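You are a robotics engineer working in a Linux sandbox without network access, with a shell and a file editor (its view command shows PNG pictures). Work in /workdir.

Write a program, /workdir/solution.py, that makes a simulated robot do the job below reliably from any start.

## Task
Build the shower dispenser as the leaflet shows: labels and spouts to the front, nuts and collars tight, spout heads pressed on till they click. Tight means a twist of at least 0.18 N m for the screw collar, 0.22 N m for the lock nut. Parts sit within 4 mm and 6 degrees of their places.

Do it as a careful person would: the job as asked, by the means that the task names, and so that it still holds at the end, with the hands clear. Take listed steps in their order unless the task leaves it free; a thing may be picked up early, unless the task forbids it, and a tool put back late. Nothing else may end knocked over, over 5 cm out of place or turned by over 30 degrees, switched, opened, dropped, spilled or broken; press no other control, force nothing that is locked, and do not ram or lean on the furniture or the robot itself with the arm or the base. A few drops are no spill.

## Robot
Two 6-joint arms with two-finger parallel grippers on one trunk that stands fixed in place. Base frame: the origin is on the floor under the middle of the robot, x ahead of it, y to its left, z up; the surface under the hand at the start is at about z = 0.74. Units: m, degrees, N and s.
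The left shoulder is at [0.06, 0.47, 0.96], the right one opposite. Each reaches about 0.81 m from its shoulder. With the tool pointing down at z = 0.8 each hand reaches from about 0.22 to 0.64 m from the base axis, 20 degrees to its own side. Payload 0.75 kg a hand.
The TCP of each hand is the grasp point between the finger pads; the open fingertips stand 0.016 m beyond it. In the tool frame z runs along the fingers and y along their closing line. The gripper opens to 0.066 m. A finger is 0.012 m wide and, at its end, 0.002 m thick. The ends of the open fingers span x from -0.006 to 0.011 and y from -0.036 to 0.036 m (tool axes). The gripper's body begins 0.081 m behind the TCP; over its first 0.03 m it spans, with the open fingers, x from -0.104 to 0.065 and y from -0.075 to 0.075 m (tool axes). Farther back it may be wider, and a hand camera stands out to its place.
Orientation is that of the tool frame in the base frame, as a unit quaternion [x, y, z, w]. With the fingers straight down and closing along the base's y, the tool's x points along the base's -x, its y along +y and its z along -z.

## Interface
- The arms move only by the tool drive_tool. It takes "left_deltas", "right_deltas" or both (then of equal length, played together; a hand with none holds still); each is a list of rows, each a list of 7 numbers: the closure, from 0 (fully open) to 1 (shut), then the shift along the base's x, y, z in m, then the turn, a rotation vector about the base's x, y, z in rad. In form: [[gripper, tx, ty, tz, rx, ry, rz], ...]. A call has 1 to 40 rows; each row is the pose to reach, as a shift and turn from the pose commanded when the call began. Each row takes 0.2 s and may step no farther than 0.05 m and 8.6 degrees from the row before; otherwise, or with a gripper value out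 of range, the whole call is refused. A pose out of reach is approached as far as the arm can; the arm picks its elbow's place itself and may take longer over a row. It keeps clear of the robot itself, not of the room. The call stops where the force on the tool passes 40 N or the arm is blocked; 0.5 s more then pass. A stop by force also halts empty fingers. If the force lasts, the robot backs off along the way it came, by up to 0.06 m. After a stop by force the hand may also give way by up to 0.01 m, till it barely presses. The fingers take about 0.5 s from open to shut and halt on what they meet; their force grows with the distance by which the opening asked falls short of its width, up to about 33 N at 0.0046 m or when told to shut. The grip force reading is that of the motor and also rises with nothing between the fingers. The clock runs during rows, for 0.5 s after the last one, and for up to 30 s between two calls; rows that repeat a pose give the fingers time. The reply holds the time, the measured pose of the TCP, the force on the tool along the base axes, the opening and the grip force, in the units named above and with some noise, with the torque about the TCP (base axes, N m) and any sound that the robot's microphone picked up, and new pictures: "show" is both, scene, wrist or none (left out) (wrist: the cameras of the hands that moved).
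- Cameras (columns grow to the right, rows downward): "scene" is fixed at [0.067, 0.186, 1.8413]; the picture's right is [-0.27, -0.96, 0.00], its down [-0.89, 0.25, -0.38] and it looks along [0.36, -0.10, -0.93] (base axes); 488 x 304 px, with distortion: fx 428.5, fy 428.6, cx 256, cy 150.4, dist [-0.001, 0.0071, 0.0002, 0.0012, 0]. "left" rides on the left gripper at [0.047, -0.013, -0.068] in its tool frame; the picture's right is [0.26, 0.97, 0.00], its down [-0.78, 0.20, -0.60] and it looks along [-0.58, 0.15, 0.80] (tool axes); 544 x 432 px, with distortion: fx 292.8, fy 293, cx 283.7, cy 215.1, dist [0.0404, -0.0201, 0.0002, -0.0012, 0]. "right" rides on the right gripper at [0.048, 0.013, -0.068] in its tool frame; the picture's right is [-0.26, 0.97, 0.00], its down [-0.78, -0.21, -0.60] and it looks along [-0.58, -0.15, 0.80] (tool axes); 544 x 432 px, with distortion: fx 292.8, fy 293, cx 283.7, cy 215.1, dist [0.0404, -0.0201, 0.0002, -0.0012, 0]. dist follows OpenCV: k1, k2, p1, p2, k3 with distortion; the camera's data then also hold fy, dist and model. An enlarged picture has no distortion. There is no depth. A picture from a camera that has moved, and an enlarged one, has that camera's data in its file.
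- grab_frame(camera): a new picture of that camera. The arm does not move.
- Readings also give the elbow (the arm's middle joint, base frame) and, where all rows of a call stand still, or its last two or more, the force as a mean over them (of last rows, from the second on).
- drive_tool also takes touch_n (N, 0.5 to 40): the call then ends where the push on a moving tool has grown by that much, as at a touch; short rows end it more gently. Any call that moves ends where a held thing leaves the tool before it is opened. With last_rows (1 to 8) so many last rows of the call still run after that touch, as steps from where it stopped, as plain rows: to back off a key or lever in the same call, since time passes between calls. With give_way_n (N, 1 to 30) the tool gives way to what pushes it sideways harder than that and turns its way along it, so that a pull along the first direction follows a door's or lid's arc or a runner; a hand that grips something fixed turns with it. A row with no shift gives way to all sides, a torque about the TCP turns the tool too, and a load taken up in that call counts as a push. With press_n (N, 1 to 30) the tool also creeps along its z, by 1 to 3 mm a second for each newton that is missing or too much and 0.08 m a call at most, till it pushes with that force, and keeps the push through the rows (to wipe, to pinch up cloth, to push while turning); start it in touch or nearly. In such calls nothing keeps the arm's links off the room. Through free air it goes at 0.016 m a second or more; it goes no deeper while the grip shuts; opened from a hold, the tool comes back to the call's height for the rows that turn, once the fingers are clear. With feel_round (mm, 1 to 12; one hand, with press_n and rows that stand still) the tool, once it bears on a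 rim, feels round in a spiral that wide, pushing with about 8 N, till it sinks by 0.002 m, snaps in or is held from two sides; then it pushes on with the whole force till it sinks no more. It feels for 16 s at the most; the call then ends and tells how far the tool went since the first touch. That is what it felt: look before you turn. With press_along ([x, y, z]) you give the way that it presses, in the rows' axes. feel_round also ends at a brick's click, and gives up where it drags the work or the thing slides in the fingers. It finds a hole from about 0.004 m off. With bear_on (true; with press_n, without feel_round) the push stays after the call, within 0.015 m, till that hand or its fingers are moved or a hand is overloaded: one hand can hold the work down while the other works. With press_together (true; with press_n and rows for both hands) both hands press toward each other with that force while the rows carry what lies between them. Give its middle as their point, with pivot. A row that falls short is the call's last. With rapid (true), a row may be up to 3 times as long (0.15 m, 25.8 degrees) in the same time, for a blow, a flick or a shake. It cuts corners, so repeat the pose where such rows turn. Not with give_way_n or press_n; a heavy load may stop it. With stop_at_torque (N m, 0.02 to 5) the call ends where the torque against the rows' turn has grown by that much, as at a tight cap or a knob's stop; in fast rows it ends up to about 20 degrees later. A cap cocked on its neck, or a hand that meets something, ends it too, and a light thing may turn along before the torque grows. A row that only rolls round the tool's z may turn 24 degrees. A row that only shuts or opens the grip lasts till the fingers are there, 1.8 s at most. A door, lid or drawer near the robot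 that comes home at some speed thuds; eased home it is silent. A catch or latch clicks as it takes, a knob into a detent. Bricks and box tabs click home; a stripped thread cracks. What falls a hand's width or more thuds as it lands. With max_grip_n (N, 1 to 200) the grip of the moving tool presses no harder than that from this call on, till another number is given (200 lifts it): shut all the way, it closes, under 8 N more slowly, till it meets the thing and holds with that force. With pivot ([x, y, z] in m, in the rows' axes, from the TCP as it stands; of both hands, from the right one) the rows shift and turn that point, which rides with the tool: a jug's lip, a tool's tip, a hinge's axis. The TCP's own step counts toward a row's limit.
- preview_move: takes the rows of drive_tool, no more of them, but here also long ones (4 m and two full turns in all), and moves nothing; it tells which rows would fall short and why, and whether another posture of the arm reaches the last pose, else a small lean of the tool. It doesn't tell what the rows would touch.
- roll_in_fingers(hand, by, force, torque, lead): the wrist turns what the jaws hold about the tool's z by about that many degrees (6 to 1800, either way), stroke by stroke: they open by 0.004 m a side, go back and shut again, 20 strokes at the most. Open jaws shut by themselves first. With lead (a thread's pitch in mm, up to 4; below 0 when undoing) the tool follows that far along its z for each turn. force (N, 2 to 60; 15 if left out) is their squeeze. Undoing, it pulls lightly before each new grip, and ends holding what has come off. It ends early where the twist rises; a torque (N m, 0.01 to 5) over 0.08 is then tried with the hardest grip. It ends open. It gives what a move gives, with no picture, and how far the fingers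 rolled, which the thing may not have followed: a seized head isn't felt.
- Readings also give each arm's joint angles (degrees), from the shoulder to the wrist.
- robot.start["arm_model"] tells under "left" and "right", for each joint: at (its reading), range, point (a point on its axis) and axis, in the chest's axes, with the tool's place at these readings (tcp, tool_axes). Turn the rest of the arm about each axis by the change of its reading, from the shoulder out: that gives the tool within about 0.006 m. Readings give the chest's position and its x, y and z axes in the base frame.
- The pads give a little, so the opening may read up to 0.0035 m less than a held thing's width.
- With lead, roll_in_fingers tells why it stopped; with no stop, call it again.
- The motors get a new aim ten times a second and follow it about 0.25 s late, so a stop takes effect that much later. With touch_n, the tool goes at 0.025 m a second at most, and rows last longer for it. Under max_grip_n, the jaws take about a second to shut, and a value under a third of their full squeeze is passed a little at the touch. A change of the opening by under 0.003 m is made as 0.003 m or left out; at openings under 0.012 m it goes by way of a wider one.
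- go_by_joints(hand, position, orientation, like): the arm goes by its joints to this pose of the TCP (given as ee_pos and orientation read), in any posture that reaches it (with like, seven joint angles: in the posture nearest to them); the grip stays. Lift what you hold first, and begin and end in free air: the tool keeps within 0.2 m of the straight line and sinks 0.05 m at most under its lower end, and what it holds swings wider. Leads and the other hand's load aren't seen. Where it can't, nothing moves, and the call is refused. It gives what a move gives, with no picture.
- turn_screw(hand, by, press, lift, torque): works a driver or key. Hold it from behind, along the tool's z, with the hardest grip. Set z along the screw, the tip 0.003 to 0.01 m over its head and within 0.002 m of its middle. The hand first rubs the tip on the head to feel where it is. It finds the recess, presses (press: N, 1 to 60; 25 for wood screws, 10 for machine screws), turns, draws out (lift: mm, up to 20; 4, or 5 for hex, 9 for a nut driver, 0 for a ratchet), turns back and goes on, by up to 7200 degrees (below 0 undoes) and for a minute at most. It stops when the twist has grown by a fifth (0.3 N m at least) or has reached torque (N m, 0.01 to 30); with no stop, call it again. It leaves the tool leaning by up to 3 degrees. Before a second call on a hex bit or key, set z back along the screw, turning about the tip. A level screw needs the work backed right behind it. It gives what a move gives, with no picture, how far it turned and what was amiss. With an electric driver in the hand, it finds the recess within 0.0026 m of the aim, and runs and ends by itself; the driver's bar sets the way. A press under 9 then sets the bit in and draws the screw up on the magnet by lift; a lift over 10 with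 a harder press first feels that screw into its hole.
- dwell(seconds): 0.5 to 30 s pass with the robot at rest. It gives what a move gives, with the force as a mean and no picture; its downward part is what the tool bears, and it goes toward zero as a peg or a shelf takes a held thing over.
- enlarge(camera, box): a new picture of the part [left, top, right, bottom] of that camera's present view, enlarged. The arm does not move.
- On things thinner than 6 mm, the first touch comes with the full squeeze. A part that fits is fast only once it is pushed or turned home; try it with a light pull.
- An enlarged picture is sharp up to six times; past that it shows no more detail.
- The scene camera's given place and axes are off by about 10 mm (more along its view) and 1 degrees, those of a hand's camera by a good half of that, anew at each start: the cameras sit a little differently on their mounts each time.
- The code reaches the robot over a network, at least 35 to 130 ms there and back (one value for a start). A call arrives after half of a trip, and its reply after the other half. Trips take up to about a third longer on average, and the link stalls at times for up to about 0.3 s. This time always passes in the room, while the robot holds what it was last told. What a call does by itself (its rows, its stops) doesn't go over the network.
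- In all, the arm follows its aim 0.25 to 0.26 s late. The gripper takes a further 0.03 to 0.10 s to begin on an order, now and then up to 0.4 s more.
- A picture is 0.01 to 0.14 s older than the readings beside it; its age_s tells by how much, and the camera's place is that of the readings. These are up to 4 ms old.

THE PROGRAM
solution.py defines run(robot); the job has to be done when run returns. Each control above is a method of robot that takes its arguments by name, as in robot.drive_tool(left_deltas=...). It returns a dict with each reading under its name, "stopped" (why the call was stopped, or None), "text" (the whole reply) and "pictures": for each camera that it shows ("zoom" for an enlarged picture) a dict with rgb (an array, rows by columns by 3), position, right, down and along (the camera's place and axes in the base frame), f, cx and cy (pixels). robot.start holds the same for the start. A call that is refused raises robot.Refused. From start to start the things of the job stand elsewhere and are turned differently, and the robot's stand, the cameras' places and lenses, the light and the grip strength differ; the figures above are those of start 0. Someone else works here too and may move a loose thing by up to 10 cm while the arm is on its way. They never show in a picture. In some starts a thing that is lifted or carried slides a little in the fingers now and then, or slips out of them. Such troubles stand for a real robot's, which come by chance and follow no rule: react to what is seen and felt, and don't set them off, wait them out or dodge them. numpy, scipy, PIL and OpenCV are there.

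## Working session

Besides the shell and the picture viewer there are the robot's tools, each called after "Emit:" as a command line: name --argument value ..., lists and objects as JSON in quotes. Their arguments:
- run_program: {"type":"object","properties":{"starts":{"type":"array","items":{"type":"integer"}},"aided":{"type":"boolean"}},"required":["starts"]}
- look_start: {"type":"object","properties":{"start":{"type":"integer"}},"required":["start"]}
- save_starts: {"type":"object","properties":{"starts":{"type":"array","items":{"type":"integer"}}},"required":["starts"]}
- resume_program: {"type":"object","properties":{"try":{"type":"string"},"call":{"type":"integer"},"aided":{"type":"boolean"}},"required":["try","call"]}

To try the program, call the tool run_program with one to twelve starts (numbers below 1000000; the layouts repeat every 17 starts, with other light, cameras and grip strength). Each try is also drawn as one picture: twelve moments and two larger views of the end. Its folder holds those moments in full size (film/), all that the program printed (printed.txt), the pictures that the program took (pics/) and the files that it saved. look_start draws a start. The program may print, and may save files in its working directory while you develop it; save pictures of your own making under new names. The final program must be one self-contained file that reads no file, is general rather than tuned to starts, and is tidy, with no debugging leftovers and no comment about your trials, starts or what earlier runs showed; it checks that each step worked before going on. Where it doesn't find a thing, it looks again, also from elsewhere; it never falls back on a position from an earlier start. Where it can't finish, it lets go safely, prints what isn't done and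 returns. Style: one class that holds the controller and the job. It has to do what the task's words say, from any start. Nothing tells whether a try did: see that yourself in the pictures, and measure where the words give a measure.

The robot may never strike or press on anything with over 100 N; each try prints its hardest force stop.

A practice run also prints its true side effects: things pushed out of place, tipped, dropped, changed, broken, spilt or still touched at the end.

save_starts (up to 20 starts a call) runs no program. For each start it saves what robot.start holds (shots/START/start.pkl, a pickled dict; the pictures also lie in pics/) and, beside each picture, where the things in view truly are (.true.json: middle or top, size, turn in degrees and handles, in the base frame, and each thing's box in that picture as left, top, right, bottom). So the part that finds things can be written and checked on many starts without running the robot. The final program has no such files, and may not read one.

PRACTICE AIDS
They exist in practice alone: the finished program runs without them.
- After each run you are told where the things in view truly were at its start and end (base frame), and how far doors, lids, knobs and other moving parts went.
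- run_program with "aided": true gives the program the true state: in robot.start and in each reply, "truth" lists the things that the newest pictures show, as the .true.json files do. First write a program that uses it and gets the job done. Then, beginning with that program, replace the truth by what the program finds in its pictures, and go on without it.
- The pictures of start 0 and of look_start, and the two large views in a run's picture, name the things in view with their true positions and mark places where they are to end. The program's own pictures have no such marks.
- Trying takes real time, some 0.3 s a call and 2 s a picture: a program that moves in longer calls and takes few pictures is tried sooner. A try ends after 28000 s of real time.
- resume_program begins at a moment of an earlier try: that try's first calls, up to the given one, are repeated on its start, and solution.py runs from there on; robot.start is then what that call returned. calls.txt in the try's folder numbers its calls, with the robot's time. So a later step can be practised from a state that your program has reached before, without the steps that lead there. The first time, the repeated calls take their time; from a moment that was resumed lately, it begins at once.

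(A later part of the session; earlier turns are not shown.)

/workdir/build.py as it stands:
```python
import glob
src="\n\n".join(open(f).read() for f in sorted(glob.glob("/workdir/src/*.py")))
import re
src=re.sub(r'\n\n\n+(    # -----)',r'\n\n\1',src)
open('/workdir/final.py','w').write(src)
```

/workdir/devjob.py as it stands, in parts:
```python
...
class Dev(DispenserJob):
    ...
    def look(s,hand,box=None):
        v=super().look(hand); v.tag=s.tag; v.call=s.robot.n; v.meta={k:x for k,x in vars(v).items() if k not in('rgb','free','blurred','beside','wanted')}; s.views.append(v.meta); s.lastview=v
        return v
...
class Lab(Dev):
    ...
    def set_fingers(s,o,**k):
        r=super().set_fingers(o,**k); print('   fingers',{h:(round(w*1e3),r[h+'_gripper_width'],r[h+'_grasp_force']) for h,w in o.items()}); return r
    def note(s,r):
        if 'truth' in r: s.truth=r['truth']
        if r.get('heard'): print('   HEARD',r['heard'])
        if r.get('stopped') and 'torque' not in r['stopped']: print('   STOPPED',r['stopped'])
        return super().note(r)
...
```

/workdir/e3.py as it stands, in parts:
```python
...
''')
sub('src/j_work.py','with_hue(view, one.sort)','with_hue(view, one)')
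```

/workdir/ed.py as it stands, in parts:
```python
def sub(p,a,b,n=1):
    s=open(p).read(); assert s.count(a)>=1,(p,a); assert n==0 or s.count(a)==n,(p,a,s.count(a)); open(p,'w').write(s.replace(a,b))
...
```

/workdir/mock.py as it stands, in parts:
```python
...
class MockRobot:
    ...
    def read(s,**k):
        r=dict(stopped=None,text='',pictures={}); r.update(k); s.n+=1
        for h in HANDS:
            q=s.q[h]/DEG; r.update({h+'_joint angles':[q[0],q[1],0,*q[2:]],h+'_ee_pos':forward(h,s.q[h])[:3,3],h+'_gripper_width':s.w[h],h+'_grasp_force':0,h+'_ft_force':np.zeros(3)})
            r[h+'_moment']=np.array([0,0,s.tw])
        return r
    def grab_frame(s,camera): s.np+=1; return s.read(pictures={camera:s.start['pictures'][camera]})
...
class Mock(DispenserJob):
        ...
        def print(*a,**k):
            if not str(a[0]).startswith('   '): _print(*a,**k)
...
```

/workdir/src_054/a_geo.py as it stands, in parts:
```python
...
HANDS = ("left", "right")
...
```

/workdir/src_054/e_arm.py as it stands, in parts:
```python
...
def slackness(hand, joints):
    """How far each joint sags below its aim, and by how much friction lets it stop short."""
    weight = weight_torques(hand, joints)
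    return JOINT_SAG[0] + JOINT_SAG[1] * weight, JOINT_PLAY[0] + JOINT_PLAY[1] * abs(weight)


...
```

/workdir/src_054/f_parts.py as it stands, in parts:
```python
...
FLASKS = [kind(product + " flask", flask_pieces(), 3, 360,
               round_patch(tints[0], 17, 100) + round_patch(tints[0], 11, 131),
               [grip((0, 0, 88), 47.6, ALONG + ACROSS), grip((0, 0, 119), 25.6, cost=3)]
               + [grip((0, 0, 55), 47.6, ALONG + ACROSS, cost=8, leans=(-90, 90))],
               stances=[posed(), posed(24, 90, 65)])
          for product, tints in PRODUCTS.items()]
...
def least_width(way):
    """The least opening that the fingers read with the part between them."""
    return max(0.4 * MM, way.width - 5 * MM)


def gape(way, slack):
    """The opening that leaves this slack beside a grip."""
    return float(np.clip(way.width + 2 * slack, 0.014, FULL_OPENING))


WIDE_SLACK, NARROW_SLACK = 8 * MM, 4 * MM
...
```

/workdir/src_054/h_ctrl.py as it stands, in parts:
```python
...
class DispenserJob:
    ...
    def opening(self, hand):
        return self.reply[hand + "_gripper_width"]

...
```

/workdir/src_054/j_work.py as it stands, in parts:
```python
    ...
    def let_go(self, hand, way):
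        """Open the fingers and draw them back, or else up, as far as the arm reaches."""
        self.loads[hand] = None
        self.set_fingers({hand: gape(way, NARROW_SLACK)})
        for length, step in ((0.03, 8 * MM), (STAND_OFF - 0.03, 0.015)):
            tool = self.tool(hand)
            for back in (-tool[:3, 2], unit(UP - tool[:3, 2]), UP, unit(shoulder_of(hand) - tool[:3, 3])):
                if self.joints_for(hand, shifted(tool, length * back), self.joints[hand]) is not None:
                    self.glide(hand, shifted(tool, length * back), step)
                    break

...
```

```bash
cd /workdir; cat > solution.py <<'E'
import numpy as np
def run(robot):
    s=robot.start; print({k:v for k,v in s.items() if k not in('pictures','arm_model','truth')})
    for c in ('left','scene'):
        r=robot.grab_frame(camera=c)
    print(r['text'][:600]); print([t for t in r.get('truth',[]) if 'flask' in t['name']])
    r=robot.enlarge(camera='scene',box=[150,60,394,260])
E
grep -B3 -A12 "held thing left" runs/053_start256/log.txt | sed -e 's/  */ /g' | cut -c1-170
```

```text
 fingers {'left': (0, 0.005, 32.9)}
 156 glide z12.1 miss [-1.18 -1.54 -0.18] rot [-0.02 -0.09 -0.61] Fz -8.6 
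 fit#18 drip grid held share 0.67 [ 0.07 -0.05 0.16 0.02 -0.17 -0.22] tilt 0.2 true-est [ 5.2 -0.8 -0.1] yaw 0 tilt 0
 STOPPED stopped in row 6 (left hand): the held thing left the tool; the commanded pose is now the measured one
Starting over: the left arm was stopped on its way.
 fingers {'left': (14, 0.014, 0.2)}
 160 glide z199.7 miss [ 0.13 0.54 -2.38] rot [ 0.27 0.1 -0.22] Fz -5.7 
 161 glide z228.1 miss [ 0.57 0.4 -0.04] rot [-0.16 0. -0.09] Fz -5.6 
 cand drip grid ['0.43/0.75', '0.30/0.65', '0.11/0.45', '0.00/0.16'] [258.7 228.78 739.92] -6 0
== MARK c02 165 real 767 cpu 79 sim 343
CARRY drip grid l g6 lean40 az270>270 c7.3 span to [-80.1 -0. 10. ]
 fit#19 drip grid rest share 0.82 [-0.08 -0.23 0.2 0. 0. 0.06] true-est [ 5.4 0.4 -0.1] yaw 0 tilt 0 
 fingers {'left': (22, 0.022, 0.2)}
 fit#20 drip grid rest share 0.73 [ 0.15 0.74 -0.26 -0. -0. -0.01] true-est [ 5.2 -0.3 0.2] yaw 0 tilt 0 
 171 glide z43.3 miss [-0.12 0.81 -0.78] rot [0.25 0.31 0.26] Fz 4.0 
 fit#21 drip grid rest share 0.65 [ 0.27 0.11 0.11 -0. -0. 0.02] true-est [ 5. -0.4 0. ] yaw 0 tilt 0 
```

Emit:
resume_program --try "054_start307" --call 321 --aided true

```text
start 307: the program ran to its end; ended at 650 s after 3 calls; force stops 0; side effects: dp care is still touched; picture: runs/055_start307/film.png
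truly, at the start (base frame, m): shampoo flask middle [0.362, 0.068, 0.805], turned 87.0 degrees; shampoo sign middle [0.443, 0.12, 0.761], turned -90.0 degrees; pump insert middle [0.561, -0.366, 0.824], turned -85.0 degrees; conditioner flask middle [0.548, 0.096, 0.805], turned -109.0 degrees; conditioner sign middle [0.443, 0.26, 0.761], turned -90.0 degrees; pump insert middle [0.567, -0.426, 0.824], turned -85.0 degrees; body wash flask middle [0.564, -0.112, 0.805], turned 71.0 degrees; body wash sign middle [0.443, 0.19, 0.761], turned -90.0 degrees; pump insert middle [0.572, -0.486, 0.824], turned -85.0 degrees; locking yoke middle [0.292, -0.118, 0.754], turned -88.0 degrees; drip pan middle [0.353, 0.324, 0.749], turned -99.0 degrees; drip grid middle [0.269, 0.229, 0.754], turned -98.0 degrees; screw collar middle [0.581, -0.264, 0.749], turned -66.0 degrees; spout head middle [0.333, -0.342, 0.751], turned -108.0 degrees; screw collar middle [0.437, -0.363, 0.749], turned 94.0 degrees; spout head middle [0.326, -0.427, 0.751], turned 61.0 degrees
truly, at the end (base frame, m): shampoo flask middle [0.362, 0.068, 0.805], turned 87.0 degrees; pump insert middle [0.561, -0.366, 0.824], turned -85.0 degrees; conditioner flask middle [0.272, 0.084, 0.806], turned 29.0 degrees; conditioner sign middle [0.446, -0.119, 0.779], turned 90.0 degrees; pump insert middle [0.567, -0.426, 0.824], turned -85.0 degrees; body wash flask middle [0.488, -0.191, 0.811], turned -90.0 degrees; body wash sign middle [0.445, -0.193, 0.779], turned 90.0 degrees; pump insert middle [0.572, -0.486, 0.824], turned -85.0 degrees; locking yoke middle [0.292, -0.118, 0.754], turned -88.0 degrees; drip pan middle [0.409, -0.119, 0.755], turned -90.0 degrees; drip grid middle [0.409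, -0.12, 0.764], turned -90.0 degrees; spout head middle [0.333, -0.342, 0.751], turned -108.0 degrees; screw collar middle [0.437, -0.363, 0.749], turned 94.0 degrees; spout head middle [0.326, -0.427, 0.751], turned 61.0 degrees; screw collar middle [0.459, -0.474, 0.749], turned -56.0 degrees; spout head middle [0.388, -0.515, 0.751], turned -89.0 degrees
{'stopped': None, 'text': "t: 649.8\nleft_ee_pos: [0.2725, 0.0753, 0.8793]\nleft_orientation: [0.536, 0.837, 0.067, -0.092]\nleft_ft_force: [-0.5, 1.3, 3.8]\nleft_mean force: [-0.4, 1.08, 3.04]\nleft_moment: [-0.09, -0.1, -0.01]\nleft_gripper_width: 0.0072\nleft_grasp_force: 0.0\nleft_joint angles: [62.3, 32.8, 0.0, 77.8, -1.4, 82.4, -2.7]\nleft_elbow: [0.1589, 0.2819, 1.18]\nright_ee_pos: [0.3095, -0.4746, 1.085]\nright_orientation: [-0.031, 0.999, -0.026, 0.024]\nright_ft_force: [0.9, -0.2, 0.1]\nright_mean force: [0.65, -0.22, 0.2]\nright_moment: [0.1, -0.09, 0.02]\nright_gripper_width: 0.0559\nright_grasp_force: 0.1\nright_joint angles: [1.4, -22.4, 0.0, 107.8, -3.0, 91.9, -2.4]\nright_elbow: [0.0011, -0.4711, 1.2599]\nleft joints allow a turn about the tool's z of: [170.0, -170.0]\nchest position: [-0.0001, 0.0, 0.9601]\nchest axes: [[1.0, 0.0, 0.0], [0.0, 1.0, 0.0], [0.0, 0.0, 1.0]]", 't': 649.8, 'left_ee_pos': [0.2725, 0.0753, 0.8793], 'left_orientation': [0.536, 0.837, 0.067, -0.092], 'left_ft_force': [-0.5, 1.3, 3.8], 'left_mean force': [-0.4, 1.08, 3.04], 'left_moment': [-0.09, -0.1, -0.01], 'left_gripper_width': 0.0072, 'left_grasp_force': 0.0, 'left_joint angles': [62.3, 32.8, 0.0, 77.8, -1.4, 82.4, -2.7], 'left_elbow': [0.1589, 0.2819, 1.18], 'right_ee_pos': [0.3095, -0.4746, 1.085], 'right_orientation': [-0.031, 0.999, -0.026, 0.024], 'right_ft_force': [0.9, -0.2, 0.1], 'right_mean force': [0.65, -0.22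, 0.2], 'right_moment': [0.1, -0.09, 0.02], 'right_gripper_width': 0.0559, 'right_grasp_force': 0.1, 'right_joint angles': [1.4, -22.4, 0.0, 107.8, -3.0, 91.9, -2.4], 'right_elbow': [0.0011, -0.4711, 1.2599], "left joints allow a turn about the tool's z of": [170.0, -170.0], 'chest position': [-0.0001, 0.0, 0.9601], 'chest axes': [[1.0, 0.0, 0.0], [0.0, 1.0, 0.0], [0.0, 0.0, 1.0]]}
taken
[{'name': 'shampoo flask', 'centre': [0.362, 0.068, 0.805], 'size': [0.048, 0.048, 0.131], 'yaw': 87.0, 'tilt': 0, 'foot_top_z': [0.74, 0.871]}, {'name': 'conditioner flask', 'centre': [0.272, 0.084, 0.806], 'size': [0.048, 0.048, 0.131], 'yaw': 29.0, 'tilt': 1, 'foot_top_z': [0.74, 0.872]}]
```

```bash
cd /workdir; cat > e4.py <<'E'
from ed import *
sub('src/j_work.py','''        """Open the fingers and draw them back, or else up, as far as the arm reaches."""
        self.loads[hand] = None
        self.set_fingers({hand: gape(way, NARROW_SLACK)})
''','''        """Open the fingers and draw them back, or else up, as far as the arm reaches.

        Empty fingers that cannot open are in a hole, which they leave shut.
        """
        self.loads[hand] = None
        self.set_fingers({hand: gape(way, NARROW_SLACK)})
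        if self.opening(hand) < least_width(way):
            self.set_fingers({hand: 0})
''')
E
python e4.py; ls runs/053_start256/*.ck | tail -2; cat > solution.py <<'E'
exec(open('/workdir/devjob.py').read())
import traceback
def run(robot):
    j=Lab(robot,sorted(_g.glob('/workdir/runs/053_start256/c0*.ck'))[-1])
    try:
        j.note(robot.start); j.aims={h:j.joints[h]-slackness(h,j.joints[h])[0] for h in HANDS}; j.errors={h:j.errors[h]*0 for h in HANDS}
        j.closures={h:.158 for h in HANDS}; j.look('left')
        j.let_go('left',FLASKS[0].grips[0]); j.look('left'); print([t for t in j.truth if 'cond' in t['name']]); print(j.reply['left_ee_pos'])
    except Exception: print(traceback.format_exc())
E
```

```text
runs/053_start256/c06_258.ck
runs/053_start256/c07_288.ck
```

Emit:
resume_program --try "054_start307" --call 321 --aided true

```text
start 307: the program ran to its end; ended at 656 s after 6 calls; force stops 0; side effects: none; picture: runs/056_start307/film.png
truly, at the start (base frame, m): shampoo flask middle [0.362, 0.068, 0.805], turned 87.0 degrees; shampoo sign middle [0.443, 0.12, 0.761], turned -90.0 degrees; pump insert middle [0.561, -0.366, 0.824], turned -85.0 degrees; conditioner flask middle [0.548, 0.096, 0.805], turned -109.0 degrees; conditioner sign middle [0.443, 0.26, 0.761], turned -90.0 degrees; pump insert middle [0.567, -0.426, 0.824], turned -85.0 degrees; body wash flask middle [0.564, -0.112, 0.805], turned 71.0 degrees; body wash sign middle [0.443, 0.19, 0.761], turned -90.0 degrees; pump insert middle [0.572, -0.486, 0.824], turned -85.0 degrees; locking yoke middle [0.292, -0.118, 0.754], turned -88.0 degrees; drip pan middle [0.353, 0.324, 0.749], turned -99.0 degrees; drip grid middle [0.269, 0.229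, 0.754], turned -98.0 degrees; screw collar middle [0.581, -0.264, 0.749], turned -66.0 degrees; spout head middle [0.333, -0.342, 0.751], turned -108.0 degrees; screw collar middle [0.437, -0.363, 0.749], turned 94.0 degrees; spout head middle [0.326, -0.427, 0.751], turned 61.0 degrees
truly, at the end (base frame, m): shampoo flask middle [0.362, 0.068, 0.805], turned 87.0 degrees; pump insert middle [0.561, -0.366, 0.824], turned -85.0 degrees; conditioner flask middle [0.271, 0.085, 0.805], turned 29.0 degrees; pump insert middle [0.567, -0.426, 0.824], turned -85.0 degrees; body wash flask middle [0.488, -0.191, 0.811], turned -90.0 degrees; body wash sign middle [0.445, -0.193, 0.779], turned 90.0 degrees; pump insert middle [0.572, -0.486, 0.824], turned -85.0 degrees; locking yoke middle [0.292, -0.118, 0.754], turned -88.0 degrees; drip pan middle [0.409, -0.119, 0.755], turned -90.0 degrees; drip grid middle [0.409, -0.12, 0.764], turned -90.0 degrees; spout head middle [0.333, -0.342, 0.751], turned -108.0 degrees; screw collar middle [0.437, -0.363, 0.749], turned 94.0 degrees; spout head middle [0.326, -0.427, 0.751], turned 61.0 degrees; screw collar middle [0.459, -0.474, 0.749], turned -56.0 degrees; spout head middle [0.388, -0.515, 0.751], turned -89.0 degrees; lock nut middle [0.252, -0.346, 0.749], turned -86.0 degrees
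```

```bash
cd /workdir; python - <<'E'
import glob,re
n=0
for f in sorted(glob.glob('runs/0[3-5]*/log.txt')):
    txt=open(f).read()
    if 'DROPPED' in txt: 
        print(f.split('/')[1],'DROPPER',[re.sub(r' +',' ',l)[:60] for l in txt.splitlines() if re.match('LOST|SKIPPED',l)],txt.count('DROPPED')); continue
    n+=txt.count('CARRY')
    B=txt.split('== MARK')
    for i,b in enumerate(B):
        if re.search('held thing left|slipped',b):
            c=re.search(r'CARRY (.*?) span',b); r=re.search(r'stopped in row (\d+)',b); cand=re.findall(r'cand .*',b)
            print(f.split('/')[1],c and c.group(1),'row',r and r.group(1),'|',re.sub(r' +',' ',cand[-1])[-32:] if cand else '', '| DONE' if 'DONE' in txt else '| '+txt.strip().splitlines()[-1][:50])
print(n)
E
cat runs/04[0-9]_*/printed.txt | sort | uniq -c | sort -rn | head -20
```

```text
032_start100 lock nut l g27 lean0 az315>105 c2.7 row 5 | 07'] [483.03 165.47 871.63] -8 0 | DONE
032_start103 drip grid r g4 lean0 az90>90 c1.0 row 2 | '] [ 396.79 -113.84 777.23] -1 0 | DONE
043_start118 lock nut l g27 lean0 az225>97.5 c3.6 row 4 | 22'] [338.11 121.26 739.83] -8 0 | DONE
043_start130 locking yoke l g48 lean-10 az270>90 c0.9 row 4 | 0.18'] [257.81 83.43 751.54] 8 0 | DONE
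043_start132 locking yoke l g44 lean5 az180>180 c6.9 row 3 | .52'] [218.35 -23.84 740.61] 6 0 | DONE
044_start140 DROPPER [] 4
044_start141 DROPPER [] 6
044_start142 DROPPER [] 3
044_start143 DROPPER [] 2
044_start144 DROPPER ['LOST lock nut []', 'SKIPPED lock nut the lock nut was not found'] 8
044_start145 DROPPER ['SKIPPED body wash sign the tries at this step are used up'] 5
044_start146 DROPPER ['SKIPPED shampoo sign the tries at this step are used up'] 4
044_start147 DROPPER ['LOST spout head [([0.422, 0.03, 0.91], 1), ([0.421, 0.102, 0', 'SKIPPED spout head the spout head was not found'] 5
044_start148 DROPPER ['SKIPPED conditioner sign the tries at this step are used up'] 4
044_start149 DROPPER ['SKIPPED conditioner flask the tries at this step are used up'] 2
044_start150 DROPPER ['LOST lock nut []', 'SKIPPED lock nut the lock nut was not found'] 4
044_start151 DROPPER [] 7
046_start205 locking yoke r g48 lean0 az90>270 c0.8 row 5 | 9'] [ 280.89 -121.18 751.54] 2 0 | DONE
047_start144 DROPPER ['SKIPPED shampoo sign the tries at this step are used up'] 8
047_start146 DROPPER [] 8
047_start148 DROPPER ['LOST shampoo sign [([0.474, 0.313, 0.756], 90)]', 'SKIPPED body wash sign the shampoo sign was not found', 'SKIPPED shampoo sign the tries at this step are used up'] 8
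047_start149 DROPPER ['SKIPPED shampoo sign the tries at this step are used up'] 8
047_start150 DROPPER ['SKIPPED shampoo sign the tries at this step are used up', 'LOST lock nut [([0.179, -0.251, 0.752], 90)]', 'SKIPPED lock nut there is no place to look from'] 8
047_start206 DROPPER [] 8
047_start207 DROPPER [] 8
047_start208 DROPPER ['SKIPPED conditioner sign the tries at this step are used up'] 8
047_start209 DROPPER [] 8
047_start210 DROPPER ['SKIPPED conditioner sign the tries at this step are used up', 'SKIPPED shampoo sign the tries at this step are used up'] 8
048_start224 lock nut r g27 lean-12 az330>0 c13.9 row 5 | ] [ 276.26 -394.16 753.43] 37 90 | DONE
050_start241 locking yoke r g48 lean-25 az90>270 c1.9 row 5 | 6'] [ 329.5 -103.86 751.18] -4 0 | DONE
053_start256 drip grid l g6 lean40 az270>270 c4.3 row 6 | .16'] [258.7 228.78 739.92] -6 0 | DONE
1258
      6 The dispenser is built.
      1 Starting over: the screw collar is not where it was.
      1 Starting over: the screw collar does not go into its place.
      1 Starting over: the lock nut does not come tight.
      1 Starting over: the left arm was stopped on its way.
```

```bash
cd /workdir && python build.py && cp final.py solution.py && awk 'length>120' final.py | wc -l && wc -l final.py && diff final_054.py final.py; python -c "import ast;ast.parse(open('solution.py').read())"; grep -n "open(\|pickle\|truth\|imwrite\|np.save" solution.py | head
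```

```text
0
2171 final.py
1758c1758,1761
<         """Open the fingers and draw them back, or else up, as far as the arm reaches."""
---
>         """Open the fingers and draw them back, or else up, as far as the arm reaches.
> 
>         Empty fingers that cannot open are in a hole, which they leave shut.
>         """
1760a1764,1765
>         if self.opening(hand) < least_width(way):
>             self.set_fingers({hand: 0})
```

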